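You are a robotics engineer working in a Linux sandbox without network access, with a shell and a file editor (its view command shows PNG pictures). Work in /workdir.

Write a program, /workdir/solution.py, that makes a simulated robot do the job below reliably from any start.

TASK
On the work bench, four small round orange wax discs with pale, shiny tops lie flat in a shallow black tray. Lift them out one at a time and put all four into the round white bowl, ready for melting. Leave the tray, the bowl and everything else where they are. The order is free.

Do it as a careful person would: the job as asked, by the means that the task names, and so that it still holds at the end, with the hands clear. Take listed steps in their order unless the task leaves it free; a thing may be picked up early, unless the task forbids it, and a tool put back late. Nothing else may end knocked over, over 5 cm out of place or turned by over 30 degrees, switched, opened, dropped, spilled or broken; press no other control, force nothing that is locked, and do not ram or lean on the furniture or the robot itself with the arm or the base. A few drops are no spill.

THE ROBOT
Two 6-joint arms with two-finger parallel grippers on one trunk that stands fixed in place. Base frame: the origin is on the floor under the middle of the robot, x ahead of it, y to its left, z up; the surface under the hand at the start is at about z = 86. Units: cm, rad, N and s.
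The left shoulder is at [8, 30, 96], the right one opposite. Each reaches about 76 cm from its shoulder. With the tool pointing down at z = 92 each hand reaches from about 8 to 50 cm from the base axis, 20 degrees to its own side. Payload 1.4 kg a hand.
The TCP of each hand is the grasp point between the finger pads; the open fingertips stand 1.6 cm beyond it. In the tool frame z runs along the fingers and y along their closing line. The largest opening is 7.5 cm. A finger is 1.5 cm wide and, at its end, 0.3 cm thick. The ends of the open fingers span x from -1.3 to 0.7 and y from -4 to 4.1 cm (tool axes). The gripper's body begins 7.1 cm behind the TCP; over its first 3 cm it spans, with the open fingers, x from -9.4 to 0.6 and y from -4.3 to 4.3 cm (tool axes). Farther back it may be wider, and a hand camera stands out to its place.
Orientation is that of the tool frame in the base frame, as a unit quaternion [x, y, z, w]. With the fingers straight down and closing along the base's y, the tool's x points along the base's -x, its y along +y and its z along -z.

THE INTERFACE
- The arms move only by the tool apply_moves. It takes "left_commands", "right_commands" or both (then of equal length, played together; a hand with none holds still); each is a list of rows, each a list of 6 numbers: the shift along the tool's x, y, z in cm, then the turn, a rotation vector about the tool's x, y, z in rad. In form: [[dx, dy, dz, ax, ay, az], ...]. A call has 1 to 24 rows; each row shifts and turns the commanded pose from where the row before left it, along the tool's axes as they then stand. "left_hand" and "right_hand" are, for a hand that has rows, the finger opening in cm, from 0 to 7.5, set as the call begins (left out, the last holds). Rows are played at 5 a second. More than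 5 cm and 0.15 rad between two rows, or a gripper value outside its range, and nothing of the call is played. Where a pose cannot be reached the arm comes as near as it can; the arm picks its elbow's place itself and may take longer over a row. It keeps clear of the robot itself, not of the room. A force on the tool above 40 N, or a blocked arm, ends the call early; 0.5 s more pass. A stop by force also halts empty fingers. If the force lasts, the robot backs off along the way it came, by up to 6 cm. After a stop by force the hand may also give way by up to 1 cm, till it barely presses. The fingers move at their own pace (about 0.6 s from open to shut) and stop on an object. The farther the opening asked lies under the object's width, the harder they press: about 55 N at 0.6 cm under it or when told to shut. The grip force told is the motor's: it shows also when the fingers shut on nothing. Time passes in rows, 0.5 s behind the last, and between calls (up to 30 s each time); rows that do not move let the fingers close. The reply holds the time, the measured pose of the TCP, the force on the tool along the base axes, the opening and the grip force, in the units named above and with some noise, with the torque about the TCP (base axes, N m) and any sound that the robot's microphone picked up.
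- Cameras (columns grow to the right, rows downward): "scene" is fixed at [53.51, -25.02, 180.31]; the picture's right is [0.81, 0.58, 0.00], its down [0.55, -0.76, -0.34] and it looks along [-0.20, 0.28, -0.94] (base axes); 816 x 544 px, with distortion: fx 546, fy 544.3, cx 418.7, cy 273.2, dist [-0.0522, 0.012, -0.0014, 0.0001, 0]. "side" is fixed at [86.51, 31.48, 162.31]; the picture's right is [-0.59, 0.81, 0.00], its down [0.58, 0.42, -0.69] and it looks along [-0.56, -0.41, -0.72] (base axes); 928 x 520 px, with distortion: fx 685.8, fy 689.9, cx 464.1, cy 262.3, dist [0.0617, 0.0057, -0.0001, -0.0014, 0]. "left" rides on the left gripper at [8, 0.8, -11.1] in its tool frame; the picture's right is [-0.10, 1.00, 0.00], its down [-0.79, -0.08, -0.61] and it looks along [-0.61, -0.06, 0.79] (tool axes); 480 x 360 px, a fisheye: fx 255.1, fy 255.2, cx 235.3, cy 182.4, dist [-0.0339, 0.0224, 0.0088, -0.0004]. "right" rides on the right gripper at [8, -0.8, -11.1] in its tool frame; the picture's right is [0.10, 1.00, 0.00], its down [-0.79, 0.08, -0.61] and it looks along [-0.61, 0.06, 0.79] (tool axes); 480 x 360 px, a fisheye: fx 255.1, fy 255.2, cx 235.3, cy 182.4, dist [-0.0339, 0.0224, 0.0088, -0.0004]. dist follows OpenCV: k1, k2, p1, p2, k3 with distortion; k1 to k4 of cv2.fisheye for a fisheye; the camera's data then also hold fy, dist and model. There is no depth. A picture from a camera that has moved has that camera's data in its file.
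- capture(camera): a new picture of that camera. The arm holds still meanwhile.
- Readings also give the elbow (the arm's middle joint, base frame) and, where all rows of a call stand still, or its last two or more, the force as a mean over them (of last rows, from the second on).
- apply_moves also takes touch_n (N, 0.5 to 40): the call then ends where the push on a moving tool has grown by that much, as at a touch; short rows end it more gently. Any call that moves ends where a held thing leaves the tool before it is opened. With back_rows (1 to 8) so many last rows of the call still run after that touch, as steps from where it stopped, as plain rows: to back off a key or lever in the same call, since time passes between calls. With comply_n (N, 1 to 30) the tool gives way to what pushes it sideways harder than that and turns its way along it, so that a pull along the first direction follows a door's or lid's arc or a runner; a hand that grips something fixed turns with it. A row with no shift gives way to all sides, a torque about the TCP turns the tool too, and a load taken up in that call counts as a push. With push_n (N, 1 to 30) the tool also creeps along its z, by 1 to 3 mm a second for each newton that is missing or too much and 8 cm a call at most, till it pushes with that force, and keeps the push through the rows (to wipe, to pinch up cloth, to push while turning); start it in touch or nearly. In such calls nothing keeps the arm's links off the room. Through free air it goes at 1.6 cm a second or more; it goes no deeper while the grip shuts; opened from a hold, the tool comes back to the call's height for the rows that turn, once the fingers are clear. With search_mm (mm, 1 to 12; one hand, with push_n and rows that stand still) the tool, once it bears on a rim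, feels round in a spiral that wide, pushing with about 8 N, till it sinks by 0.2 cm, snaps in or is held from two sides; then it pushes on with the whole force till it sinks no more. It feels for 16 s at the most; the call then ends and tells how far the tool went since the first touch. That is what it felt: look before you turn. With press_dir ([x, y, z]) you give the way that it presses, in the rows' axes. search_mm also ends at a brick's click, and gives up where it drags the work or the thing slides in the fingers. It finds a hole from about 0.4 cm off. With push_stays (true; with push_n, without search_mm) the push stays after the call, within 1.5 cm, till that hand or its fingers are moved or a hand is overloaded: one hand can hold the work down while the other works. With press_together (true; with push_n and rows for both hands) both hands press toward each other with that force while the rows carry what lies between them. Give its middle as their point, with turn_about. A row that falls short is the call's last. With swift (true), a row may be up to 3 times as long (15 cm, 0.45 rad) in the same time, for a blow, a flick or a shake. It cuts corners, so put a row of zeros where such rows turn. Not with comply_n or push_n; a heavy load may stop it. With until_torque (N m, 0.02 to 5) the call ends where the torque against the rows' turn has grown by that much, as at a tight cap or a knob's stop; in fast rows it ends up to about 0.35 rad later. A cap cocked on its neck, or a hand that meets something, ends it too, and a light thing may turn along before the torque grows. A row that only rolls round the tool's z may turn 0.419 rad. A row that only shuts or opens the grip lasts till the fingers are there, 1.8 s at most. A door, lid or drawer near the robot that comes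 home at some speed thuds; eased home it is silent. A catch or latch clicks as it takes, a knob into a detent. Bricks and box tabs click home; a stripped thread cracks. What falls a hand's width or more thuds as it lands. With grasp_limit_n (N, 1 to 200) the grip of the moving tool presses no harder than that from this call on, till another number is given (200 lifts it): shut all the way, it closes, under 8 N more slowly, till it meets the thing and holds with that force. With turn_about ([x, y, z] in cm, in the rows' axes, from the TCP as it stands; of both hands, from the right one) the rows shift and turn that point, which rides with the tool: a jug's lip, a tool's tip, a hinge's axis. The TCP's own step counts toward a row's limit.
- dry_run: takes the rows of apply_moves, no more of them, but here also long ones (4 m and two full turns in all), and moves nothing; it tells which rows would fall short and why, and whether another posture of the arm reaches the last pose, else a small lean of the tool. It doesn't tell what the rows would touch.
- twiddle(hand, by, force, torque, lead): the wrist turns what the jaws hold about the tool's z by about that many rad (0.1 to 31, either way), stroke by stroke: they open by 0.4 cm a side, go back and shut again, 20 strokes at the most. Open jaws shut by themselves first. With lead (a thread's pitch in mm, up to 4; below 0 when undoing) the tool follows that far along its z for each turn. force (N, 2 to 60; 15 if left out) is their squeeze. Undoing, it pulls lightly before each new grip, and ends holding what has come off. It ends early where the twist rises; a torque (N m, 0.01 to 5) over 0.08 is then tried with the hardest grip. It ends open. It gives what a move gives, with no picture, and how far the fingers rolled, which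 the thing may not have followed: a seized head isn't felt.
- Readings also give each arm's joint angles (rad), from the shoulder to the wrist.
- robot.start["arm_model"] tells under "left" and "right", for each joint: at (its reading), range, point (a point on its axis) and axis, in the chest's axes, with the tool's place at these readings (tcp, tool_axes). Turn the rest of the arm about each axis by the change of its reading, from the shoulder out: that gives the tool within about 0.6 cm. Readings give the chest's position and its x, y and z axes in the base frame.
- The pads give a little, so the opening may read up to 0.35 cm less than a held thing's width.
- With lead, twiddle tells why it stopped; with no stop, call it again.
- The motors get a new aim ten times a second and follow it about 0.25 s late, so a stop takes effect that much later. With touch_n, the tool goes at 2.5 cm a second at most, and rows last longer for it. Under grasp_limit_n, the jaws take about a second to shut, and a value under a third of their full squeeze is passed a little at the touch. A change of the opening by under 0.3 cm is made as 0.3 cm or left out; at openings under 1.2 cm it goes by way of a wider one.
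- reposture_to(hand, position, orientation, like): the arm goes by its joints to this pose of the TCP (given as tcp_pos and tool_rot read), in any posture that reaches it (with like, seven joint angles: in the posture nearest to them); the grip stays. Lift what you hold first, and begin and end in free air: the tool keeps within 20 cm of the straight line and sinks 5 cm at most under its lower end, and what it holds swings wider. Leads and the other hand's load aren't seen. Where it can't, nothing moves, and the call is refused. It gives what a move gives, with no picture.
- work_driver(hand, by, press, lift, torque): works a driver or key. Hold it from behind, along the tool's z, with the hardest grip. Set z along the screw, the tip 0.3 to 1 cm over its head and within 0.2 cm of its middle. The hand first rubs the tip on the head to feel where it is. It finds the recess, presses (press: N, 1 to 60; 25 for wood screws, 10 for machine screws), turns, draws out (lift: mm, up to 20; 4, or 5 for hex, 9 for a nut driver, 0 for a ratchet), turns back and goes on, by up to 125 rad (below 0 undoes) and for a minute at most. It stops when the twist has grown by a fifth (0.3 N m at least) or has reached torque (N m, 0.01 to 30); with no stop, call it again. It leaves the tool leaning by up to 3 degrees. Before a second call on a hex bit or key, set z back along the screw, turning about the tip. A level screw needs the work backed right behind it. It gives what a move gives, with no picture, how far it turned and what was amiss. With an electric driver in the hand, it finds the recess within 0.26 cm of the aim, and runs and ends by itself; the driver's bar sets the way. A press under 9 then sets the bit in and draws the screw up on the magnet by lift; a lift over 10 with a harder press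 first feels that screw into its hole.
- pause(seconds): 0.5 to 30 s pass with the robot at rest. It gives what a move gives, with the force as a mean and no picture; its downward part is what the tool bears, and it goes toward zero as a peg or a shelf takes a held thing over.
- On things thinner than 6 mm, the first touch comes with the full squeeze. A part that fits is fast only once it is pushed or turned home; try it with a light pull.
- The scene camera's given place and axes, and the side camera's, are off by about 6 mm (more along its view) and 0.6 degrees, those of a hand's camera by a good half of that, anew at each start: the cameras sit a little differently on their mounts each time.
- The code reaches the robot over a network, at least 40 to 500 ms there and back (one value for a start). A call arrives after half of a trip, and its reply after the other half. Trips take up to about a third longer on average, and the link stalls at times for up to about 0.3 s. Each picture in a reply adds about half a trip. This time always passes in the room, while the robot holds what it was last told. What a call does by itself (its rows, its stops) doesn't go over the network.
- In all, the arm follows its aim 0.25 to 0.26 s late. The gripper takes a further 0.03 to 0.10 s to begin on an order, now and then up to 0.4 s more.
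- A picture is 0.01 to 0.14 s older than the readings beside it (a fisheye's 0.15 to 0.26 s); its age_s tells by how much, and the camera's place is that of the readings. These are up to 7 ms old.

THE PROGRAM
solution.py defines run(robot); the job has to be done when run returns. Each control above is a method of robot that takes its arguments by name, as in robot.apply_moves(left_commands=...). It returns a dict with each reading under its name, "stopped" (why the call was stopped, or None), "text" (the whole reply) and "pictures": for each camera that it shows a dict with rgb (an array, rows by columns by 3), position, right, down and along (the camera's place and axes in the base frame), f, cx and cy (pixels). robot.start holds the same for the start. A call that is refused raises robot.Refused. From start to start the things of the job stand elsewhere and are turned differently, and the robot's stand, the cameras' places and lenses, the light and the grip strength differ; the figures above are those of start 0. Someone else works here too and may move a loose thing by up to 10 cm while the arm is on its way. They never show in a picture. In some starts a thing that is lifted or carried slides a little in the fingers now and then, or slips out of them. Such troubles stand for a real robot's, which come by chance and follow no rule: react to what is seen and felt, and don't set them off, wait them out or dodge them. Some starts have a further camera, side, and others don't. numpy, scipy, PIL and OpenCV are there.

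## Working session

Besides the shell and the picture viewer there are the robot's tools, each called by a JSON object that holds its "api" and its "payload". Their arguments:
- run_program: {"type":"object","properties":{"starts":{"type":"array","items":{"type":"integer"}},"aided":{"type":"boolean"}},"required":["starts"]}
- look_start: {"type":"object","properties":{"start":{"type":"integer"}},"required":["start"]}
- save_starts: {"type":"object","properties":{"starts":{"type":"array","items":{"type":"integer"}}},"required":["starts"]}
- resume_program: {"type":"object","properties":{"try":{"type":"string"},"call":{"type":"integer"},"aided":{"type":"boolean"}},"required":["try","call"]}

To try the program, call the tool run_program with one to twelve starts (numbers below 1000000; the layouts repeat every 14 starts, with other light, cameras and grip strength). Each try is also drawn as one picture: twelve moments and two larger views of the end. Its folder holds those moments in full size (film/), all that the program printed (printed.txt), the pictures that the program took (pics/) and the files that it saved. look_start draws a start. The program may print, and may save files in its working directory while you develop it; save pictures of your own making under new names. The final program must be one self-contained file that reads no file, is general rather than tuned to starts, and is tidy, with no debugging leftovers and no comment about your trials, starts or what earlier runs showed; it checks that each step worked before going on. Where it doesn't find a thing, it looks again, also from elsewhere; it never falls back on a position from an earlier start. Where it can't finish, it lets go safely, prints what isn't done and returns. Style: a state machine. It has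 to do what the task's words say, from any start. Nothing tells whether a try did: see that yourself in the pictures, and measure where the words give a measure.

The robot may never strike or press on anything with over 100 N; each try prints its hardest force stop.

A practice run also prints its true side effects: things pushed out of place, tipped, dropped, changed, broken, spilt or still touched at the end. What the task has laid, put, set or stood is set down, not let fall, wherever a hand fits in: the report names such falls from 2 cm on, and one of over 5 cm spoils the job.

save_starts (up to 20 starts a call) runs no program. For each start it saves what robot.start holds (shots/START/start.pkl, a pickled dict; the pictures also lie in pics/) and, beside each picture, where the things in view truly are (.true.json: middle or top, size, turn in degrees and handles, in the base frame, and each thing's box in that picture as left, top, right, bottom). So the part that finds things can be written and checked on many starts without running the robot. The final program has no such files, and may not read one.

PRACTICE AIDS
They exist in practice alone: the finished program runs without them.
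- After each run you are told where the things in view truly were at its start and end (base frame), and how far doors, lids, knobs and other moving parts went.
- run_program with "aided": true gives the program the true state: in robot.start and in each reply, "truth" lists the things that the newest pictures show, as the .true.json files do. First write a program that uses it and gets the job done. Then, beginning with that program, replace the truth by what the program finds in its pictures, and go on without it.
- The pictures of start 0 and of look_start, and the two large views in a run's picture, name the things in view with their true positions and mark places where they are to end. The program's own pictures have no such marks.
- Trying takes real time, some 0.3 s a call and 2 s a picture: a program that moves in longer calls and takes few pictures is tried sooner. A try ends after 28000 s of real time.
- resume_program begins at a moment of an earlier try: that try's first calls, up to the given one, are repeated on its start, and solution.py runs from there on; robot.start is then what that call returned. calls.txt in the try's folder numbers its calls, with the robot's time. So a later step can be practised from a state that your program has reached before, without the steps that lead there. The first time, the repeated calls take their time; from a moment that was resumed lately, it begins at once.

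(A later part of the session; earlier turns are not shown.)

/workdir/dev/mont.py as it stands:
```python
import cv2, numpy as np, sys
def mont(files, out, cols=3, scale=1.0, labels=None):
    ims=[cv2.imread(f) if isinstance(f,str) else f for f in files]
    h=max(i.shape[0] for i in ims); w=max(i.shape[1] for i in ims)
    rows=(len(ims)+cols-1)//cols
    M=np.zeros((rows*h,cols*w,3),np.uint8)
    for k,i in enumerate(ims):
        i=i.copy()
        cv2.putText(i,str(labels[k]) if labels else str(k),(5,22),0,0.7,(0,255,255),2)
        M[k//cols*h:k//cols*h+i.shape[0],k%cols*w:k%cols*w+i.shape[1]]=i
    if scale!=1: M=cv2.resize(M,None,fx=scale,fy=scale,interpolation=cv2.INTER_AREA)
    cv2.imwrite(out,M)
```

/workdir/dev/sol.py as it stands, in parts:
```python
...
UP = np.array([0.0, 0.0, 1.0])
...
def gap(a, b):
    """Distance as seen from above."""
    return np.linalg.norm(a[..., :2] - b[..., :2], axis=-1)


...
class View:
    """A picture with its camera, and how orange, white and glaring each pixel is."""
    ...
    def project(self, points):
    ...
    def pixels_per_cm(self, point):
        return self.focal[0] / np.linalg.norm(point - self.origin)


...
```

```bash
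cd /workdir/runs; grep -v truth 008_start0/trace.txt | cut -c1-80 | paste -sd'\n' | awk '/miss/{printf "%s\n",$0;next}{printf "\n%s",$0}' | grep -v '^$'
```

```text
mv r 4.80 tip [ 36.09 -34.84  98.99] lag [ 0.08  0.16 -0.01] tilt 8.17 w 7.50 0.
== [ 56. -18. 100.] 0.45
mv r 7.10 tip [ 55.84 -18.16 100.81] lag [-0.18 -0.17  0.81] tilt 28.94 w 7.50 0
mv r 9.60 tip [ 56.13 -17.93  94.77] lag [-0.04 -0.09  0.08] tilt 26.30 w 7.50 0   miss [ 0.13  0.07 -0.73]
mv r 11.20 tip [ 56.88 -18.1   93.95] lag [0.02 0.11 1.03] tilt 27.46 w 7.50 0.0   miss [0.08 0.2  0.95]
mv r 12.90 tip [ 56.65 -18.17  91.81] lag [0.06 0.13 1.14] tilt 26.30 w 7.50 0.0   miss [0.05 0.03 0.11]
mv r 14.00 tip [ 56.67 -18.16  91.7 ] lag [0.07 0.14 1.28] tilt 26.41 w 7.50 0.0   miss [0.02 0.01 0.14]
mv r 15.10 tip [ 56.69 -18.16  91.45] lag [0.09 0.14 1.28] tilt 26.30 w 7.50 0.1   miss [ 0.02 -0.   -0.  ]
mv r 16.20 tip [ 56.7  -18.16  91.18] lag [0.1  0.14 1.26] tilt 26.30 w 7.50 0.0   miss [ 0.01  0.   -0.02]
mv r 17.40 tip [ 56.66 -18.19  90.7 ] lag [0.06 0.12 1.03] tilt 25.93 w 7.50 0.1   miss [-0.04 -0.02 -0.23]
mv r 19.90 tip [ 56.44 -18.27  94.58] lag [-0.05  0.07 -0.39] tilt 26.40 w 7.50    miss [-0.16 -0.07 -1.42]
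mv r 21.40 tip [ 55.98 -18.17 100.57] lag [-0.04 -0.17  0.57] tilt 28.76 w 7.50 
mv r 23.70 tip [ 36.39 -35.07  99.11] lag [ 0.36 -0.07  0.11] tilt 8.85 w 7.50 0
== [ 56. -18. 100.] 0.70
mv r 26.10 tip [ 55.92 -18.19 100.77] lag [-0.11 -0.2   0.77] tilt 29.28 w 7.50 
mv r 28.60 tip [ 56.11 -17.91  95.42] lag [-0.   -0.1   0.68] tilt 25.59 w 7.50    miss [ 0.11  0.09 -0.08]
mv r 30.30 tip [ 56.82 -18.02  93.52] lag [-0.    0.18  1.2 ] tilt 26.04 w 7.50    miss [0.02 0.28 0.52]
mv r 31.80 tip [ 56.63 -18.14  91.7 ] lag [0.03 0.24 1.21] tilt 23.94 w 7.50 0.0   miss [0.03 0.06 0.  ]
mv r 32.90 tip [ 56.63 -18.25  91.2 ] lag [0.04 0.13 0.96] tilt 23.47 w 7.50 0.0   miss [-0.   -0.11 -0.25]
mv r 34.10 tip [ 56.69 -18.21  91.14] lag [0.09 0.17 1.15] tilt 23.69 w 7.50 0.2   miss [0.07 0.04 0.19]
mv r 35.20 tip [ 56.69 -18.22  91.03] lag [0.09 0.15 1.28] tilt 23.58 w 7.50 0.0   miss [-0.   -0.01  0.14]
mv r 36.30 tip [ 56.7  -18.22  90.6 ] lag [0.1  0.15 1.1 ] tilt 23.22 w 7.50 0.1   miss [ 0.01 -0.   -0.18]
mv r 38.80 tip [ 56.38 -18.27  94.31] lag [-0.07  0.09 -0.58] tilt 25.00 w 7.50    miss [-0.22 -0.07 -1.69]
mv r 40.30 tip [ 55.94 -18.08  99.98] lag [-0.07 -0.08 -0.02] tilt 28.29 w 7.50 
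mv r 42.80 tip [ 36.19 -35.13  99.27] lag [ 0.17 -0.13  0.27] tilt 8.50 w 7.50 0
== [ 48. -20. 100.] 0.45
mv r 44.80 tip [ 47.85 -19.96 100.66] lag [-0.18  0.02  0.66] tilt 15.18 w 7.50 
mv r 47.30 tip [ 48.12 -20.    95.37] lag [-0.05  0.03  0.53] tilt 12.72 w 7.50    miss [ 0.12 -0.   -0.13]
mv r 49.00 tip [ 48.94 -20.16  93.32] lag [0.08 0.17 0.85] tilt 13.65 w 7.50 0.1   miss [0.14 0.14 0.32]
mv r 50.50 tip [ 48.66 -20.29  91.67] lag [0.13 0.08 0.82] tilt 12.25 w 7.50 0.1   miss [ 0.06 -0.09 -0.03]
mv r 51.70 tip [ 48.63 -20.28  91.46] lag [0.1  0.09 0.86] tilt 12.24 w 7.50 0.0   miss [-0.03  0.01  0.04]
mv r 52.80 tip [ 48.58 -20.27  91.11] lag [0.06 0.1  0.76] tilt 12.02 w 7.50 0.0   miss [-0.05  0.01 -0.1 ]
mv r 53.90 tip [ 48.5  -20.28  90.75] lag [-0.02  0.1   0.65] tilt 11.53 w 7.50    miss [-0.08 -0.01 -0.11]
mv r 55.00 tip [ 48.55 -20.28  90.57] lag [0.03 0.1  0.73] tilt 11.41 w 7.50 0.1   miss [ 0.05 -0.    0.07]
mv r 57.50 tip [ 48.46 -20.31  94.95] lag [-0.08 -0.   -0.33] tilt 12.92 w 7.50    miss [-0.14 -0.11 -1.05]
mv r 59.00 tip [ 48.07 -20.23 100.21] lag [ 0.05 -0.24  0.21] tilt 14.81 w 7.50 
mv r 61.00 tip [ 36.15 -35.03  99.09] lag [ 0.13 -0.04  0.09] tilt 8.50 w 7.50 0
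== [ 48. -20. 100.] 0.70
mv r 62.90 tip [ 48.01 -20.17 100.57] lag [-0.04 -0.19  0.57] tilt 15.62 w 7.50 
mv r 65.40 tip [ 48.09 -19.92  95.65] lag [ 0.06 -0.1   0.72] tilt 11.89 w 7.50    miss [0.09 0.08 0.15]
mv r 67.10 tip [ 48.94 -19.98  93.29] lag [0.19 0.21 1.01] tilt 11.89 w 7.50 0.1   miss [0.14 0.32 0.29]
mv r 68.70 tip [ 48.5  -20.2   91.45] lag [0.09 0.21 0.77] tilt 9.80 w 7.50 0.20   miss [-0.1  -0.   -0.25]
mv r 69.80 tip [ 48.41 -20.22  91.17] lag [0.01 0.19 0.74] tilt 9.23 w 7.50 0.00   miss [-0.09 -0.02 -0.03]
mv r 70.90 tip [ 48.44 -20.23  91.05] lag [0.04 0.18 0.87] tilt 9.22 w 7.50 0.10   miss [ 0.03 -0.01  0.13]
mv r 72.10 tip [ 48.41 -20.21  90.57] lag [0.01 0.21 0.63] tilt 8.65 w 7.50 0.00   miss [-0.04  0.03 -0.24]
mv r 73.20 tip [ 48.51 -20.22  90.52] lag [0.11 0.2  0.83] tilt 8.88 w 7.50 0.00   miss [ 0.11 -0.01  0.2 ]
mv r 75.70 tip [ 48.4  -20.33  94.63] lag [-0.03  0.08 -0.55] tilt 10.95 w 7.50    miss [-0.2  -0.13 -1.37]
mv r 77.30 tip [ 48.   -20.12  99.9 ] lag [-0.01 -0.12 -0.1 ] tilt 14.33 w 7.50 
```

```bash
cd /workdir/dev; cat > logs2.py <<'E'
import pickle, cv2, numpy as np
def load(run):
    L=pickle.load(open(f'/workdir/runs/{run}/log.pkl','rb'))
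    out=[];tag='start';last=None
    for i,(n,kw,r) in enumerate(L):
        if n=='note':
            if kw.startswith('STATE'): tag=kw[6:]
            continue
        if 'clock' in r: last=r
        for c,p in r.get('pictures',{}).items():
            p=dict(p); p['rgb']=cv2.imdecode(p['rgb'],1)
            after=[k for m,k,_ in L[i+1:i+8] if m=='note']
            out.append(dict(tag=tag,cam=c,pic=p,read=last,truth=r.get('truth'),after=after))
    return out
def things(p,name): return [np.array(o['centre']) for o in p['truth'] or [] if o['name']==name]
def crop(p,v,point,half,size):
    u=v.project(point); h=int(half*v.pixels_per_cm(point))
    M=np.array([[size/(2*h),0,size/2-u[0]*size/(2*h)],[0,size/(2*h),size/2-u[1]*size/(2*h)]])
    return cv2.warpAffine(np.ascontiguousarray(p['pic']['rgb'][...,::-1]),M,(size,size),flags=cv2.INTER_CUBIC),M
E
cat > t_in.py <<'E'
from sol import *
from logs2 import *
from mont import mont
ims=[];lab=[]
for run in ('006_start0','006_start12','006_start15','004_start12'):
    seen=set()
    for p in load(run):
        B=things(p,'washing bowl')
        if not B: continue
        n=sum(gap(d,B[0])<6 for d in things(p,'wax disc'))
        key=(p['cam'],n)
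        if n and key not in seen and (p['cam'] in('scene','side') or p['tag']=='lay_in_bowl'):
            seen.add(key); v=View(p['pic']); ims.append(crop(p,v,B[0]-2*UP,8,200)[0]); lab.append(run[9:]+p['cam'][:2]+str(n))
mont(ims,'m0.png',8,1,lab)
E
python3 t_in.py; cd ../runs; grep -h -B3 'STATE withdraw' 006*/trace.txt | grep down | head -40 | paste -sd' ' | cut -c1-1200
```

```text
down [ 0.02 -0.01  0.12] down [ 0.1  -0.01 -0.02] down [-0.15 -0.05  0.14] down [ 0.08 -0.12  0.57] down [-0.04 -0.06  0.49] down [-0.16 -0.11  0.16] down [-0.02  0.07  0.45] down [ 0.27 -0.06  0.65] down [ 0.13 -0.    0.86] down [ 0.04 -0.15  0.18] down [ 0.89 -0.5   2.14] down [ 0.03  0.01 -0.04] down [ 0.11 -0.09 -0.04] down [0.17 0.13 0.2 ] down [-0.03  0.04  0.12] down [ 0.32 -0.08  0.3 ] down [-0.05  0.08  0.05] down [-0.19 -0.12 -0.  ] down [-0.08 -0.05 -0.06] down [ 0.07 -0.14  0.15] down [ 0.08 -0.03  0.19] down [0.06 0.06 0.38] down [ 0.06 -0.31  0.6 ] down [-0.25 -0.1   0.09] down [1.07 0.6  1.57] down [ 0.11 -0.17  1.61] down [-0.14 -0.3   0.29] down [ 0.38  0.26 -0.08] down [-0.01 -0.2   0.82] down [-0.11 -0.06  0.  ] down [-0.06 -0.03  0.86] down [0.43 0.26 0.48] down [ 0.15 -0.14  1.98] down [-0.02 -0.01 -0.06] down [-0.12 -0.08  0.12] down [ 0.1  -0.03  0.01] down [-0.08  0.05  0.03] down [ 0.13 -0.16  0.54] down [ 0.13 -0.02  0.24] down [-0.18 -0.14  0.26]
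```

View /workdir/dev/m0.png

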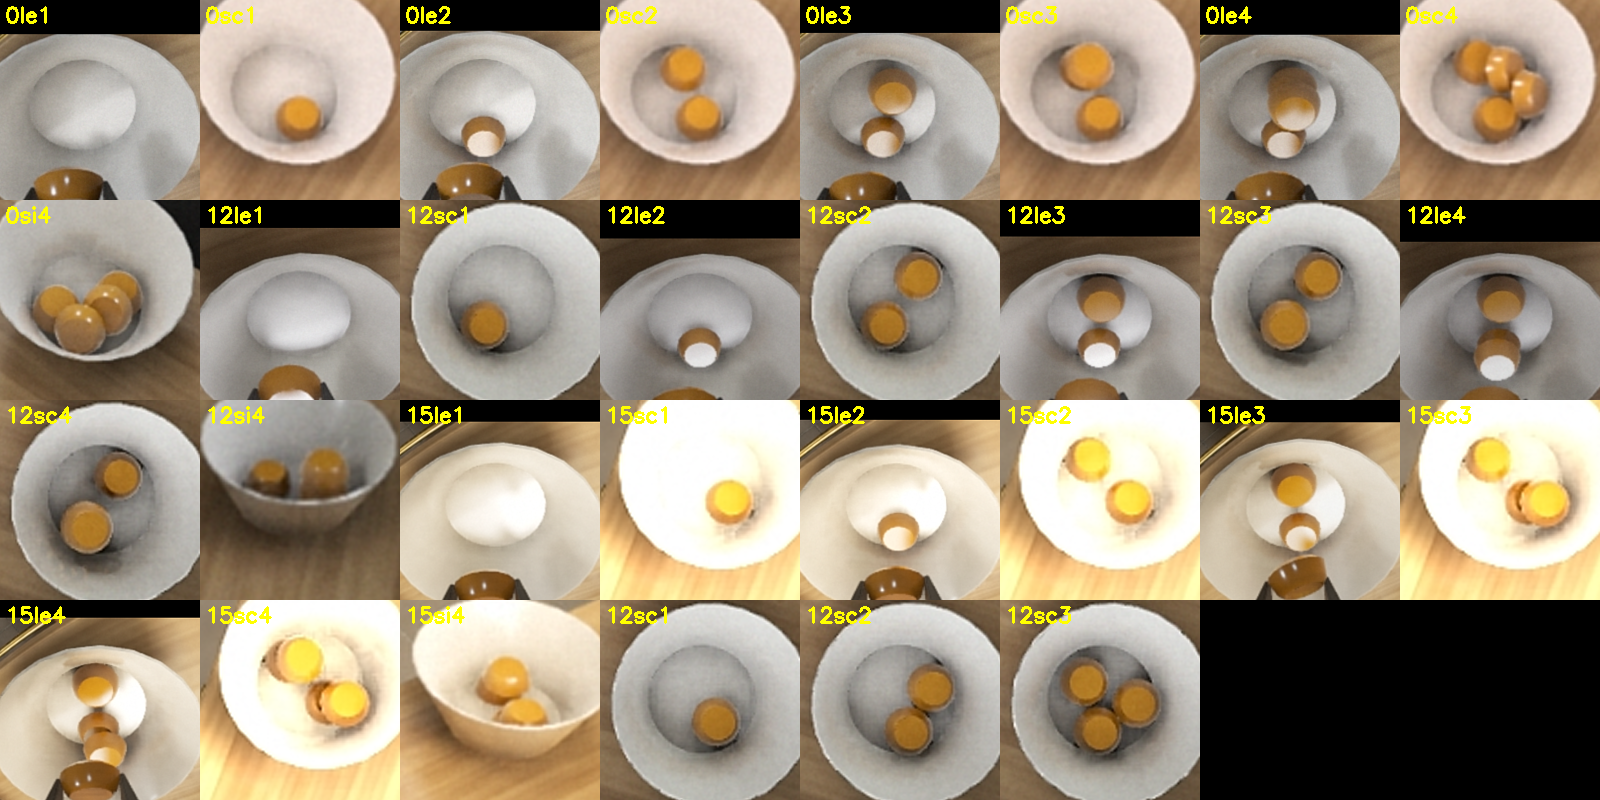

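```bash
cd /workdir && ls -la . dev && cat dev/build.sh && cat dev/a_vision.py
```

```text
.:
total 60
drwxr-xr-x  7 agent agent  4096 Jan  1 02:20 .
drwxr-xr-x 22 root  root   4096 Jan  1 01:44 ..
drwxr-xr-x  3 agent agent  4096 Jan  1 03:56 dev
drwxr-xr-x  2 agent agent  4096 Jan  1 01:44 pics
drwxr-xr-x 12 agent agent  4096 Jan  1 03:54 runs
drwxr-xr-x 42 agent agent  4096 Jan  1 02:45 shots
-rw-r--r--  1 agent agent 29461 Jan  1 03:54 solution.py
drwxr-xr-x  3 agent agent  4096 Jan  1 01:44 start0

dev:
total 6228
drwxr-xr-x 3 agent agent    4096 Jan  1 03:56 .
drwxr-xr-x 7 agent agent    4096 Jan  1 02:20 ..
-rw-r--r-- 1 agent agent   14574 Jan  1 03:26 a_vision.py
-rw-r--r-- 1 agent agent    5254 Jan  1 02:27 aided.py
-rw-r--r-- 1 agent agent   11960 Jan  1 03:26 b_plan.py
-rwxr-xr-x 1 agent agent     317 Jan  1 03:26 build.sh
-rw-r--r-- 1 agent agent    7582 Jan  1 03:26 c_job.py
-rw-r--r-- 1 agent agent    2224 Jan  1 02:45 cal1.py
-rw-r--r-- 1 agent agent    1054 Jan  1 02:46 cal2.py
-rw-r--r-- 1 agent agent    2097 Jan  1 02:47 cal3.py
-rw-r--r-- 1 agent agent    1403 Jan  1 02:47 cal4.py
-rw-r--r-- 1 agent agent    1996 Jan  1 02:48 cal5.py
-rw-r--r-- 1 agent agent    1906 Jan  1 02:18 kin.py
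-rw-r--r-- 1 agent agent     459 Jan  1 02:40 logs.py
-rw-r--r-- 1 agent agent     968 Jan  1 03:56 logs2.py
-rw-r--r-- 1 agent agent     962 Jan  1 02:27 logwrap.py
-rw-r--r-- 1 agent agent 1536544 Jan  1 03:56 m0.png
-rw-r--r-- 1 agent agent  719252 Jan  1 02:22 m1.png
-rw-r--r-- 1 agent agent 3913787 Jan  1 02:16 m2.png
-rw-r--r-- 1 agent agent     611 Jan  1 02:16 mont.py
drwxr-xr-x 2 agent agent    4096 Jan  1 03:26 old
-rw-r--r-- 1 agent agent    7955 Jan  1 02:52 p_fit.py
-rw-r--r-- 1 agent agent    4348 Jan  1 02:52 p_vision.py
-rw-r--r-- 1 agent agent   35846 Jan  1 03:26 sol.py
-rw-r--r-- 1 agent agent    1681 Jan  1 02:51 t_grasp.py
-rw-r--r-- 1 agent agent    1040 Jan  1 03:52 t_grips.py
-rw-r--r-- 1 agent agent    1913 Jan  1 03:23 t_hand.py
-rw-r--r-- 1 agent agent     577 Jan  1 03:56 t_in.py
-rw-r--r-- 1 agent agent    1321 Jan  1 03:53 t_joint.py
-rw-r--r-- 1 agent agent    1454 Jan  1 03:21 t_lay.py
-rw-r--r-- 1 agent agent     928 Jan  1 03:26 t_plan.py
-rw-r--r-- 1 agent agent     970 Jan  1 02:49 t_scene.py
-rw-r--r-- 1 agent agent     933 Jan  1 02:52 t_scene2.py
-rw-r--r-- 1 agent agent    1197 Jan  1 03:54 x_lag.py
-rw-r--r-- 1 agent agent    1730 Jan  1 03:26 z_dev.py
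#!/bin/bash
cd /workdir/dev
if [ "$1" = final ]; then cat a_vision.py b_plan.py c_job.py | grep -v '#DBG' > ../solution.py
else cat a_vision.py b_plan.py c_job.py z_dev.py > ../solution.py; fi
cat a_vision.py b_plan.py c_job.py z_dev.py > sol.py
python3 -c "import ast;ast.parse(open('/workdir/solution.py').read())"
"""Lift four wax discs out of the black tray, one at a time, and set them into the white bowl.

The fixed camera gives the layout, the hand cameras guide the last centimetres. A disc that is
too far for the arm at the bowl is first moved within its reach by the other arm.
Lengths are in cm. A disc's place is the middle of its foot, the bowl's the middle of its rim.
"""
from itertools import islice

import cv2
import numpy as np
from scipy.ndimage import map_coordinates
from scipy.optimize import least_squares
from scipy.spatial.transform import Rotation

UP = np.array([0.0, 0.0, 1.0])

# The things
DISC_COUNT = 4
DISC_PROFILE = np.array([(1.87, 0.2), (1.81, 0.54), (1.70, 0.88), (1.52, 1.21), (1.31, 1.55)])  # radius, height
BENCH_Z = 86.0
FLOOR_Z = BENCH_Z + 0.4  # inside the tray and the bowl
TRAY_HALF = np.array([13.5, 8.5])
TRAY_WALL = 1.0
TRAY_RIM_Z = BENCH_Z + 2.0
BOWL_RADIUS = 7.5
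BOWL_FLOOR_RADIUS = 4.35
BOWL_RIM_Z = BENCH_Z + 6.1

# The robot; points are in the tool frame
UPPER_ARM, FOREARM, WRIST_LINK = 26.4, 25.2, 7.37
WRIST_BEND = np.radians(100)
WRIST = np.array([-4.3, 0.0, -16.7])
TIP = np.array([0.6, 0.0, 1.6])  # between the fingertips' lowest corners
FINGER_EDGE = np.array([  # a finger's outline in the hand camera, y counted from the pad
    (-0.7, 0.09, 1.6), (-0.5, 0.06, 1.6), (-0.27, 0.04, 1.6), (-0.1, 0.03, 1.6), (0.1, 0.03, 1.6),
    (0.25, 0.03, 1.6), (0.4, 0.04, 1.6), (0.55, 0.1, 1.6), (0.6, 0.2, 1.6), (0.6, 0.3, 1.53),
    (0.6, 0.36, 1.27), (0.6, 0.41, 1.06), (0.6, 0.46, 0.85), (0.6, 0.52, 0.6), (0.6, 0.58, 0.33),
    (0.6, 0.63, 0.05), (0.6, 0.67, -0.25)])

# The handling
LEAST_TILT = 8  # degrees that the fingers lean away from the shoulder
EASY_TILT = 29
GRIP_OPENING = 5.4
GRIP_FORCE = 15
SURE_WIDTH = 3.5  # a narrower grip sits on the disc's slope and squeezes it out
RELEASE_OPENING = 4.5
LOW_CARRY = 3.2
TRAVEL_Z = BOWL_RIM_Z + 3.5
MOST_ATTEMPTS = 30


# ---------------------------------------------------------------- geometry

def unit(v):
    return v / (np.linalg.norm(v, axis=-1, keepdims=True) + 1e-9)


def gap(a, b):
    """Distance as seen from above."""
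    return np.linalg.norm(a[..., :2] - b[..., :2], axis=-1)


def at_height(point, z):
    return np.array([point[0], point[1], z])


def ramp(x, low, high):
    return np.clip((x - low) / (high - low), 0.0, 1.0)


def ring(radius, z, count):
    a = np.linspace(0, 2 * np.pi, count, endpoint=False)
    return np.stack([radius * np.cos(a), radius * np.sin(a), np.full(count, z)], axis=1)


def grid(centre, half, step, z):
    hx, hy = np.broadcast_to(half, 2)
    x, y = np.meshgrid(np.arange(-hx, hx + 1e-6, step), np.arange(-hy, hy + 1e-6, step), indexing="ij")
    return np.stack([centre[0] + x.ravel(), centre[1] + y.ravel(), np.full(x.size, z)], axis=1)


def tilt_of(rot):
    return np.degrees(np.arccos(np.clip(-rot[2, 2], -1, 1)))


def disc_body(count=36):
    return np.vstack([ring(radius, z, count) for radius, z in DISC_PROFILE])


def hand_body(opening):
    """Points on the underside of the fingers, the gripper and its camera, from the tip, in tool axes."""
    finger = [(x, y, 1.6) for x in (-0.8, -0.1, 0.6) for y in (0.0, 0.35)]
    finger += [(x, y, z) for x in (-1.3, 0.6) for y, z in ((0.0, 0.5), (0.55, 0.5), (0.9, -1.0), (1.7, -3.5))]
    fingers = [(x, side * (opening / 2 + y), z) for x, y, z in finger for side in (-1, 1)]
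    gripper = [(x, y, -7.1) for x in (-9.4, -4.5, 0.6) for y in (-5.8, 5.8)]
    camera = [(x, y, -8.8) for x in (6.0, 8.0, 10.0) for y in (-2.5, 0.0, 2.5)]
    return np.array(fingers + gripper + camera) - TIP


# ---------------------------------------------------------------- seeing

class View:
    """A picture with its camera, and how orange, white and glaring each pixel is."""

    def __init__(self, picture):
        self.rgb = np.asarray(picture["rgb"], np.float32)
        self.origin = np.array(picture["position"], float)
        self.axes = np.array([picture["right"], picture["down"], picture["along"]], float)
        self.focal = np.array([picture["f"], picture.get("fy", picture["f"])])
        self.centre = np.array([picture["cx"], picture["cy"]])
        self.dist = np.r_[picture.get("dist", []), np.zeros(5)]
        self.fisheye = picture.get("model") == "fisheye"
        self.smooth = cv2.GaussianBlur(self.rgb, (0, 0), 0.7)
        red, green, blue = np.moveaxis(np.log(self.smooth + 10), 2, 0)
        warmth = red - blue
        self.orange = np.clip(warmth, 0, 1.6)
        self.wood = np.median(warmth[warmth > np.percentile(warmth, 70)])
        self.white = np.minimum(blue, green) - np.clip(warmth, 0, 1)
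        self.whitest = np.percentile(self.white, 99)
        self.glare = ramp(self.smooth.min(axis=2), 150, 200)

    def project(self, points):
        c = (points - self.origin) @ self.axes.T
        k = self.dist
        if self.fisheye:
            r = np.hypot(c[..., 0], c[..., 1]) + 1e-9
            t = np.minimum(np.arctan2(r, c[..., 2]), 1.6)
            t = t * (1 + t**2 * (k[0] + t**2 * (k[1] + t**2 * (k[2] + t**2 * k[3]))))
            xy = c[..., :2] * (t / r)[..., None]
        else:
            depth = np.maximum(c[..., 2], 1.0)
            x, y = np.clip(c[..., 0] / depth, -1.3, 1.3), np.clip(c[..., 1] / depth, -1.3, 1.3)
            r2 = x * x + y * y
            s = 1 + r2 * (k[0] + r2 * (k[1] + r2 * k[4]))
            xy = np.stack([x * s + 2 * k[2] * x * y + k[3] * (r2 + 2 * x * x),
                           y * s + 2 * k[3] * x * y + k[2] * (r2 + 2 * y * y)], axis=-1)
        return xy * self.focal + self.centre

    def sees(self, uv, margin=3):
        size = np.array(self.rgb.shape[1::-1])
        return np.all((uv >= margin) & (uv < size - margin), axis=-1)

    def pixels_per_cm(self, point):
        return self.focal[0] / np.linalg.norm(point - self.origin)


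def sample(image, uv):
    if image.ndim == 3:
        return np.stack([sample(image[..., c], uv) for c in range(3)], axis=-1)
    return map_coordinates(image, [uv[..., 1], uv[..., 0]], order=1, mode="nearest")


def peaks(points, score, least, apart, most):
    score, found = score.copy(), []
    while len(found) < most and score.max() > least:
        k = score.argmax()
        found.append((points[k], score[k]))
        score[gap(points, points[k]) < apart] = -np.inf
    return found


def soften(miss, scale):
    return np.sign(miss) * scale * np.sqrt(np.log1p((miss / scale) ** 2))


def find_edges(view, inner, outer, uv, normals, reach):
    """Along each normal: the pixel where `inner` drops to `outer`, and how steep the drop is."""
    def line(steps):
        return uv[:, None] + steps[..., None] * normals[:, None]

    steps = np.arange(-reach, reach + 0.01, 0.5)
    drop = sample(inner, line(steps - 1.75)) - sample(outer, line(steps + 1.75))
    best = np.argmax(drop * (1 - 0.35 * (steps / reach) ** 2), axis=1)
    offset = steps[best]
    for _ in range(2):
        colour = sample(view.rgb, line(offset[:, None] + np.linspace(-2.5, 2.5, 11)))
        span = colour[:, 0] - colour[:, -1]
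        share = np.einsum("nkc,nc->nk", colour - colour[:, -1:], span) / (np.sum(span**2, axis=1)[:, None] + 1)
        offset = offset + np.clip(0.5 * (np.clip(share, 0, 1).sum(axis=1) - 5.5), -1, 1)
    return uv + offset[:, None] * normals, drop[np.arange(len(uv)), best] * view.sees(uv)


def outward_normals(uv, tangents):
    normals = unit(tangents[:, ::-1] * [1, -1])
    return normals * np.sign(np.sum(normals * (uv - uv.mean(axis=0))))


def silhouette(view, points, count):
    """Points spread evenly round the outline of a convex body, and their normals in the picture."""
    uv = view.project(points)
    order = cv2.convexHull(uv.astype(np.float32), returnPoints=False).ravel()
    after = np.roll(order, -1)
    edges = uv[after] - uv[order]
    ends = np.r_[0, np.cumsum(np.linalg.norm(edges, axis=1))]
    along = (np.arange(count) + 0.5) / count * ends[-1]
    k = np.searchsorted(ends, along) - 1
    share = ((along - ends[k]) / (ends[k + 1] - ends[k]))[:, None]
    return points[order[k]] * (1 - share) + points[after[k]] * share, outward_normals(uv[order[k]], edges[k])


def locate_fingers(view, tcp, rot, opening):
    """The shift of the hand camera, in tool axes, that puts the fingers where it sees them, and the fit's quality."""
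    fingers = [tcp + ((FINGER_EDGE + [0, opening / 2, 0]) * [1, side, 1]) @ rot.T for side in (-1, 1)]
    normals = np.vstack([outward_normals(uv, np.gradient(uv, axis=0)) for uv in map(view.project, fingers)])
    points = np.vstack(fingers)
    dark = -np.log(view.smooth.max(axis=2) + 20)
    shifts = np.mgrid[-1.4:1.41:0.1, -1.4:1.41:0.1, -1.6:1.61:0.4].reshape(3, -1).T @ view.axes
    uv = view.project(points - shifts[:, None])
    contrast = np.clip(sample(dark, uv - 1.5 * normals) - sample(dark, uv + 2 * normals), -0.2, 0.3)
    shift = shifts[contrast.mean(axis=1).argmax()]

    def miss(shift):
        return np.sum((view.project(points - shift) - found) * normals, axis=1)

    for reach in (3, 2, 1.5):
        found, drop = find_edges(view, dark, dark, view.project(points - shift), normals, reach)
        weight = ramp(drop, 0.06, 0.16)
        shift = least_squares(lambda s: np.r_[weight * miss(s), s], shift, loss="soft_l1", f_scale=0.5).x
    return rot.T @ shift, np.mean(weight * (abs(miss(shift)) < 0.8))


def spot_discs(view, places, most=8):
    """Places among those given where an orange patch of a disc's size stands out, with a score, best first."""
    middle = places + 0.8 * UP
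    sight = unit(middle - view.origin)
    across = unit(np.cross(sight, UP))
    rise = abs(sight[:, 2:])
    upright = np.cross(across, sight) * np.minimum(1.87, 1.6 * rise + 0.7 * np.sqrt(1 - rise**2))
    uv = view.project(middle)
    axes = np.stack([view.project(middle + 1.87 * across) - uv, view.project(middle + upright) - uv], axis=1)
    inside = uv[:, None] + np.vstack([ring(0.78, 0, 14), ring(0.4, 0, 6)])[:, :2] @ axes
    around = uv[:, None] + ring(1.3, 0, 16)[:, :2] @ axes
    orange = sample(view.orange, inside)
    glare = sample(view.glare, inside) * (1 - ramp(sample(view.glare, around).mean(axis=1), 0.1, 0.4))[:, None]
    wax = np.percentile(orange, 70, axis=1)[:, None]
    filled = np.maximum(np.minimum(orange, wax), glare * wax).mean(axis=1)
    outside = np.sort(sample(view.orange, around), axis=1)
    score = filled - outside[:, 4:13].mean(axis=1) * 0.8 - outside[:, 13:].mean(axis=1) * 0.2
    score *= view.sees(inside, 0).all(axis=1) & (wax[:, 0] > view.wood + 0.25)
    return peaks(places, score, 0.2, 2.8, most)


def fit_disc(view, place):
    """Fit a disc's outline. Gives its place, its axis and the share of the outline that was found."""
    def pose(x, points):
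        return Rotation.from_rotvec(x[3:]).apply(points) + x[:3]

    def miss(x):
        return np.sum((view.project(pose(x, outline)) - found) * normals, axis=1)

    body, inner = disc_body(), np.maximum(view.orange, view.glare)
    x = guess = np.r_[place, 0, 0, 0]
    freedom = np.array([1.5, 1.5, 1.5, 0.08, 0.08, 0.08])
    for reach in np.maximum(view.pixels_per_cm(place) * np.array([0.45, 0.3, 0.15, 0.1]), 1.5):
        points, normals = silhouette(view, pose(x, body), 56)
        outline = Rotation.from_rotvec(-x[3:]).apply(points - x[:3])
        found, drop = find_edges(view, inner, view.orange, view.project(points), normals, reach)
        weight = ramp(drop, 0.08, 0.25)
        x = least_squares(lambda x: np.r_[weight * soften(miss(x), reach / 3), (x - guess) / freedom], x).x
    return x[:3], Rotation.from_rotvec(x[3:]).apply(UP), np.mean(weight * (abs(miss(x)) < 1.0))


def fit_bowl(view, place):
    """Fit the bowl's rim. Gives its middle and the share of it that was found."""
    def rim(x):
        return view.project(Rotation.from_rotvec([x[3], x[4], 0]).apply(ring(BOWL_RADIUS - 0.04, 0, 72)) + x[:3])

    def miss(x):
        return np.sum((rim(x) - found) * normals, axis=1)

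    x = guess = np.r_[place, 0, 0]
    scale = view.pixels_per_cm(place)
    freedom = np.array([3.0, 3.0, 1.5, 0.05, 0.05] if view.fisheye else [3.0, 3.0, 0.1, 0.003, 0.003])
    for reach in np.maximum(scale * np.array([0.9, 0.6, 0.3, 0.15, 0.1]), 1.5):
        uv = rim(x)
        normals = outward_normals(uv, np.roll(uv, 1, axis=0) - np.roll(uv, -1, axis=0))
        found, drop = find_edges(view, view.white, view.white, uv, normals, reach)
        weight = ramp(drop, 0.08, 0.25)
        x = least_squares(lambda x: np.r_[weight * soften(miss(x), reach / 3), (x - guess) / freedom], x).x
    return x[:3], np.mean(weight * (abs(miss(x)) < max(1.2, 0.1 * scale)))


def find_bowl(view, places):
    """The white bowl, searched among the places given, or None."""
    inside, around = (view.project(places[:, None] + ring(BOWL_RADIUS + d, 0, 32)) for d in (-0.9, 0.9))
    white = sample(view.white, inside)
    contrast = np.clip(white - sample(view.white, around), -0.2, 0.5) * view.sees(around)
    score = np.mean(contrast * ramp(white, view.whitest - 1.0, view.whitest - 0.5), axis=1)
    fits = [fit_bowl(view, place) for place, _ in peaks(places, score, 0.08, 4.0, 3)]
    place, quality = max(fits, key=lambda fit: fit[1], default=(None, 0.0))
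    dbg('bowl', place, quality)  #DBG
    return place if quality > 0.5 else None


def find_tray(view, places):
    """The black tray's middle and heading, searched among the places given, or None."""
    a, b = np.linspace(-0.88, 0.88, 14), np.linspace(-0.82, 0.82, 9)
    outward = np.array([(0, s) for s in (-1, 1) for _ in a] + [(s, 0) for s in (-1, 1) for _ in b])
    rim = np.array([(t, s) for s in (-1, 1) for t in a] + [(s, t) for s in (-1, 1) for t in b]) * TRAY_HALF
    light = np.log(view.smooth[..., 0] + 20)

    def best(places, headings, width):
        results = []
        for heading in headings:
            turn = Rotation.from_euler("z", heading).as_matrix()[:, :2].T
            dark, bright = (sample(light, view.project(places[:, None] + (rim + w * outward) @ turn))
                            for w in (-0.4 * width, width))
            score = np.clip(bright - dark, -0.2, 0.7).mean(axis=1)
            results.append((places[score.argmax()], heading, score.max()))
        return max(results, key=lambda result: result[2])

    middle, heading, _ = best(places, np.radians(np.arange(0, 180, 6)), 1.4)
    middle, heading, score = best(grid(middle, 1.5, 0.25, middle[2]), heading + np.radians(np.arange(-6, 6.1, 1.5)), 0.7)
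    dbg('tray', middle, np.degrees(heading), score)  #DBG
    return (middle, heading) if score > 0.3 else None
```

```bash
cd /workdir && cat dev/b_plan.py
```

```text
# ---------------------------------------------------------------- the layout

class Layout:
    """The bowl, the tray and the discs as one picture shows them."""

    def __init__(self, view):
        self.view = view
        middle, half = np.array([52.0, 0.0]), np.array([24.0, 50.0])
        self.bowl = find_bowl(view, grid(middle, half, 0.8, BOWL_RIM_Z))
        self.tray, self.inside, self.outside = None, [], []
        if self.bowl is None:
            return
        places = grid(middle, half, 0.5, FLOOR_Z)
        for place, score in spot_discs(view, places[gap(places, self.bowl) > BOWL_RADIUS - 1.5]):
            quality = fit_disc(view, place)[2]
            dbg('cand', place, score, quality)  #DBG
            if quality > 0.62 and score + quality > 1.1:
                self.outside.append(spot_discs(view, grid(place, 0.5, 0.125, FLOOR_Z), 1)[0][0])
        places = grid(self.bowl, BOWL_FLOOR_RADIUS, 0.2, FLOOR_Z)
        self.inside = [place for place, _ in spot_discs(view, places[gap(places, self.bowl) < BOWL_FLOOR_RADIUS])]
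        if self.outside:
            self.tray = find_tray(view, grid(np.median(self.outside, axis=0), 16, 1.0, TRAY_RIM_Z - 0.3))
            self.outside = [at_height(disc, self.ground(disc)) for disc in self.outside]

    def beyond_tray(self, points):
        """How far the points lie outside the tray's rim; negative inside it."""
        if self.tray is None:
            return np.full(points.shape[:-1], np.inf)
        middle, heading = self.tray
        along = (points - middle) @ Rotation.from_euler("z", heading).as_matrix()
        return np.max(abs(along[..., :2]) - TRAY_HALF, axis=-1)

    def ground(self, points):
        return np.where(self.beyond_tray(points) < 0, FLOOR_Z, BENCH_Z)

    def relief(self, points, margin, without=None):
        """The height of what lies under the points or within the margin of them."""
        beyond = self.beyond_tray(points)
        top = np.where((beyond > -TRAY_WALL - margin) & (beyond < margin), TRAY_RIM_Z, self.ground(points))
        r = gap(points, self.bowl)
        bowl = np.interp(r + margin, [BOWL_FLOOR_RADIUS, BOWL_RADIUS - 0.1], [FLOOR_Z, BOWL_RIM_Z])
        top = np.where(r < BOWL_RADIUS + margin, bowl, top)
        for disc in self.inside + self.outside:
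            if disc is not without:
                height = np.interp(gap(points, disc) - margin, *DISC_PROFILE[::-1].T, right=-np.inf)
                top = np.maximum(top, disc[2] + height)
        return top

    def lowest(self, tips, body, margin, without=None):
        """How low a body, given from the hand's tip, lets the tip come at these places."""
        return np.max(self.relief(tips[..., None, :] + body, margin, without) - body[:, 2], axis=-1)

    def is_bare_bench(self, place):
        """Whether there is only wood, tray or bowl round this place: no other thing and no edge."""
        points = place + np.vstack([ring(radius, 0, 24) for radius in (1.5, 3.0, 5.0, 7.0)])
        wooden = abs(sample(self.view.orange, self.view.project(points)) - self.view.wood) < 0.25
        return np.all(wooden | (self.beyond_tray(points) < 1.5) | (gap(points, self.bowl) < BOWL_RADIUS + 3))


def grip_tip(disc, rot):
    """Where the tip goes so that the pads meet the disc's foot at its widest."""
    ahead = unit(np.cross(rot[:, 1], UP))
    return disc - max(0.7 - 0.012 * tilt_of(rot), 0.2) * ahead


def plan_grip(arm, layout, place, margin=0.6, without=None):
    """How to turn the hand to straddle a disc at this place, and a cost that grows with tilt and crowding."""
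    body = hand_body(GRIP_OPENING)
    options = []
    for swing in (0, 15, -15, 30, -30, 45, -45, 60, -60, 80, -80):
        rot = arm.attitude(place + 4 * UP, swing)
        blocked = layout.lowest(grip_tip(place, rot), body @ rot.T, margin, without) - place[2]
        options.append((tilt_of(rot) + 0.1 * abs(swing) + 25 * max(blocked, 0), swing))
        if swing == 0 and blocked < 0.01:
            break
    return min(options)


def plan_relay(helper, placer, layout, disc):
    """A free place where the helper can set the disc down for the placer: (cost, the helper's swing, place).

    It is in the tray if that is within easy reach, else on the bare bench."""
    places = grid((disc + layout.bowl) / 2, [14, 18], 0.5, BENCH_Z)
    places[:, 2] = layout.ground(places)
    places = places[layout.relief(places, 3.0, disc) < places[:, 2] + 0.01]
    places = places[gap(places, layout.bowl) > BOWL_RADIUS + 6]
    reach = np.maximum(gap(places, placer.pivot), gap(places, helper.pivot))
    places = places[np.argsort(np.maximum(reach, 47) + 0.02 * gap(places, (disc + layout.bowl) / 2))]
    in_tray = iter(places[places[:, 2] > BENCH_Z])
    on_bench = filter(layout.is_bare_bench, places[places[:, 2] == BENCH_Z])
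    best = (np.inf, 0, None)
    for candidates in (in_tray, on_bench):
        for place in islice(candidates, 40):
            (laying, swing), (taking, _) = (plan_grip(arm, layout, place, 1.0, disc) for arm in (helper, placer))
            best = min(best, (max(laying, taking), swing, place), key=lambda option: option[0])
        if best[0] <= EASY_TILT + 2:
            break
    return best


def plan_in_bowl(layout, load, rot):
    """The tip's place, from the bowl's middle, at which the held disc gets lowest, out of the way of the next."""
    body = np.vstack([hand_body(RELEASE_OPENING), load]) @ rot.T
    spots = grid(layout.bowl, 2.6, 0.2, 0.0)
    tips = spots - load.mean(axis=0) @ rot.T
    heights = layout.lowest(tips, body, 0.3)
    ahead = (spots - layout.bowl) @ unit(np.cross(rot[:, 1], UP))
    k = np.argmin(heights - 0.1 * gap(spots, layout.bowl) - 0.02 * ahead)
    return at_height(tips[k], heights[k]) - layout.bowl


# ---------------------------------------------------------------- the arms

class Setback(Exception):
    """A step didn't work out."""


class Arm:
    """One arm. Poses are those of its fingertips (TIP), with the hand's turn as its camera has shown it to be."""

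    def __init__(self, robot, side):
        self.robot, self.side = robot, side
        joints = np.array(robot.start["arm_model"][side]["point"]) + robot.start["chest position"]
        self.pivot, self.shoulder = joints[:2]
        self.twist = np.eye(3)  # from the turn that the motors read to the true one
        self.camera_shift = None
        self.note(robot.start)
        self.aim = self.tcp, self.read_rot

    def note(self, reply):
        self.tcp = np.array(reply[f"{self.side}_tcp_pos"])
        self.read_rot = Rotation.from_quat(reply[f"{self.side}_tool_rot"]).as_matrix()
        self.opening = reply[f"{self.side}_gripper_width"]

    @property
    def rot(self):
        return self.read_rot @ self.twist

    @property
    def tip(self):
        return self.tcp + self.rot @ TIP

    def attitude(self, tip, swing=0, least=LEAST_TILT):
        """The most upright turn of the hand with which the arm reaches this point."""
        out = tip - self.pivot
        tilts = np.radians(np.arange(least, 61))
        angles = np.stack([np.full(len(tilts), np.arctan2(out[1], out[0]) + np.radians(swing)), -tilts], axis=1)
        rots = Rotation.from_euler("ZY", angles).as_matrix() @ np.diag([-1.0, 1.0, -1.0])
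        read = rots @ self.twist.T
        wrist = tip - rots @ TIP + read @ WRIST
        radial = unit((wrist - self.pivot) * [1, 1, 0])
        pitch = np.arctan2(read[:, 2, 2], np.sum(read[:, :, 2] * radial, axis=1))
        far = gap(wrist, self.pivot) - gap(self.shoulder, self.pivot) - WRIST_LINK * np.cos(pitch)
        high = wrist[:, 2] - self.shoulder[2] - WRIST_LINK * np.sin(pitch)
        span = np.hypot(far, high)
        sag = np.arccos(np.clip((span**2 + FOREARM**2 - UPPER_ARM**2) / (2 * span * FOREARM), -1, 1))
        reached = (span < UPPER_ARM + FOREARM - 0.7) & (np.arctan2(high, far) - sag - pitch < WRIST_BEND)
        return rots[reached.argmax() if reached.any() else -1]

    def play(self, aims, pace=1.0, rest=1, opening=None, **options):
        """Lead the commanded pose through these poses of the TCP, at so many cm a row."""
        tcp, rot = self.aim
        rows = []
        for goal, goal_rot in aims:
            turn = Rotation.from_matrix(rot.T @ goal_rot).as_rotvec()
            count = int(max(1, np.ceil(np.linalg.norm(goal - tcp) / pace), np.ceil(np.linalg.norm(turn) / 0.08)))
            for _ in range(count):
                rows.append(np.r_[rot.T @ (goal - tcp) / count, turn / count].tolist())
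                rot = rot @ Rotation.from_rotvec(turn / count).as_matrix()
            tcp = goal
        rows += [[0.0] * 6] * rest
        if opening is not None:
            options[f"{self.side}_hand"] = opening
        for k in range(0, len(rows), 24):
            reply = self.robot.apply_moves(**{f"{self.side}_commands": rows[k:k + 24]}, **options)
            self.note(reply)
            dbg('mv', self.side[0], reply['clock'], 'tip', self.tip, 'lag', self.tcp - tcp, 'tilt', tilt_of(self.rot), 'w', self.opening, reply[f'{self.side}_grasp_force'], reply['stopped'] or '')  #DBG
            if reply["stopped"]:
                self.aim = self.tcp, self.read_rot
                raise Setback(reply["stopped"])
        self.aim = tcp, rot

    def go(self, poses, **options):
        """Pass through these poses (tip, turn), to within the joints' friction."""
        self.play([(tip - rot @ TIP, rot @ self.twist.T) for tip, rot in poses], **options)

    def nudge(self, tip, rot, **options):
        """A short move by just what is missing to this pose, which cancels the friction's lag."""
        tcp, aim_rot = self.aim
        self.play([(tcp + tip - rot @ TIP - self.tcp, aim_rot @ self.read_rot.T @ rot @ self.twist.T)], **options)

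    def rise(self, height, **options):
        self.play([(self.aim[0] + height * UP, self.aim[1])], **options)

    def sink(self, z, beyond):
        """Sink in short steps till the hand is borne, at most `beyond` under z; then take the push off again."""
        step, push = 0.25, 0.0
        for _ in range(20):
            before = self.tip[2]
            if before < z - beyond:
                return
            self.rise(-step, rest=0)
            fall = before - self.tip[2]
            push = push + step - fall if fall < 0.7 * step else 0.0
            if fall < 0.3 * step and (self.tip[2] < z + 0.2 or push > 1.5 * step):
                break
        self.rise(push + 0.15, rest=0)

    def view(self, picture=None):
        view = View(picture or self.robot.capture(camera=self.side)["pictures"][self.side])
        if self.camera_shift is None:
            shift, quality = locate_fingers(view, self.tcp, self.read_rot, self.opening)
            dbg('fingers', self.side, shift, quality)  #DBG
            if quality > 0.75:
                self.camera_shift = shift
        turn = self.rot @ self.read_rot.T
        view.origin = self.tcp + turn @ (view.origin - self.tcp)
        view.axes = view.axes @ turn.T
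        if self.camera_shift is not None:
            view.origin += self.rot @ self.camera_shift
        return view

    def level(self, axis, point):
        """Take this axis, as just seen, to be upright; gives where a point seen with it then lies."""
        turn = Rotation.from_rotvec(np.cross(axis, UP)).as_matrix()
        self.twist = self.read_rot.T @ turn @ self.rot
        return self.tcp + turn @ (point - self.tcp)

    def park(self):
        """Straight up, then out of the fixed cameras' sight."""
        clear = at_height(self.tip, max(self.tip[2], TRAVEL_Z))
        home = at_height(self.pivot + [24, 10 * np.sign(self.pivot[1]), 0], TRAVEL_Z + 2)
        if gap(clear, home) > 2:
            first = self.tip + 3 * UP * (self.tip[2] < TRAVEL_Z - 3)
            self.go([(first, self.rot), (clear, self.attitude(clear, least=min(tilt_of(self.rot), 45)))], pace=1.2, rest=0)
            self.go([(home, self.attitude(home, least=15))], pace=3.5)
```

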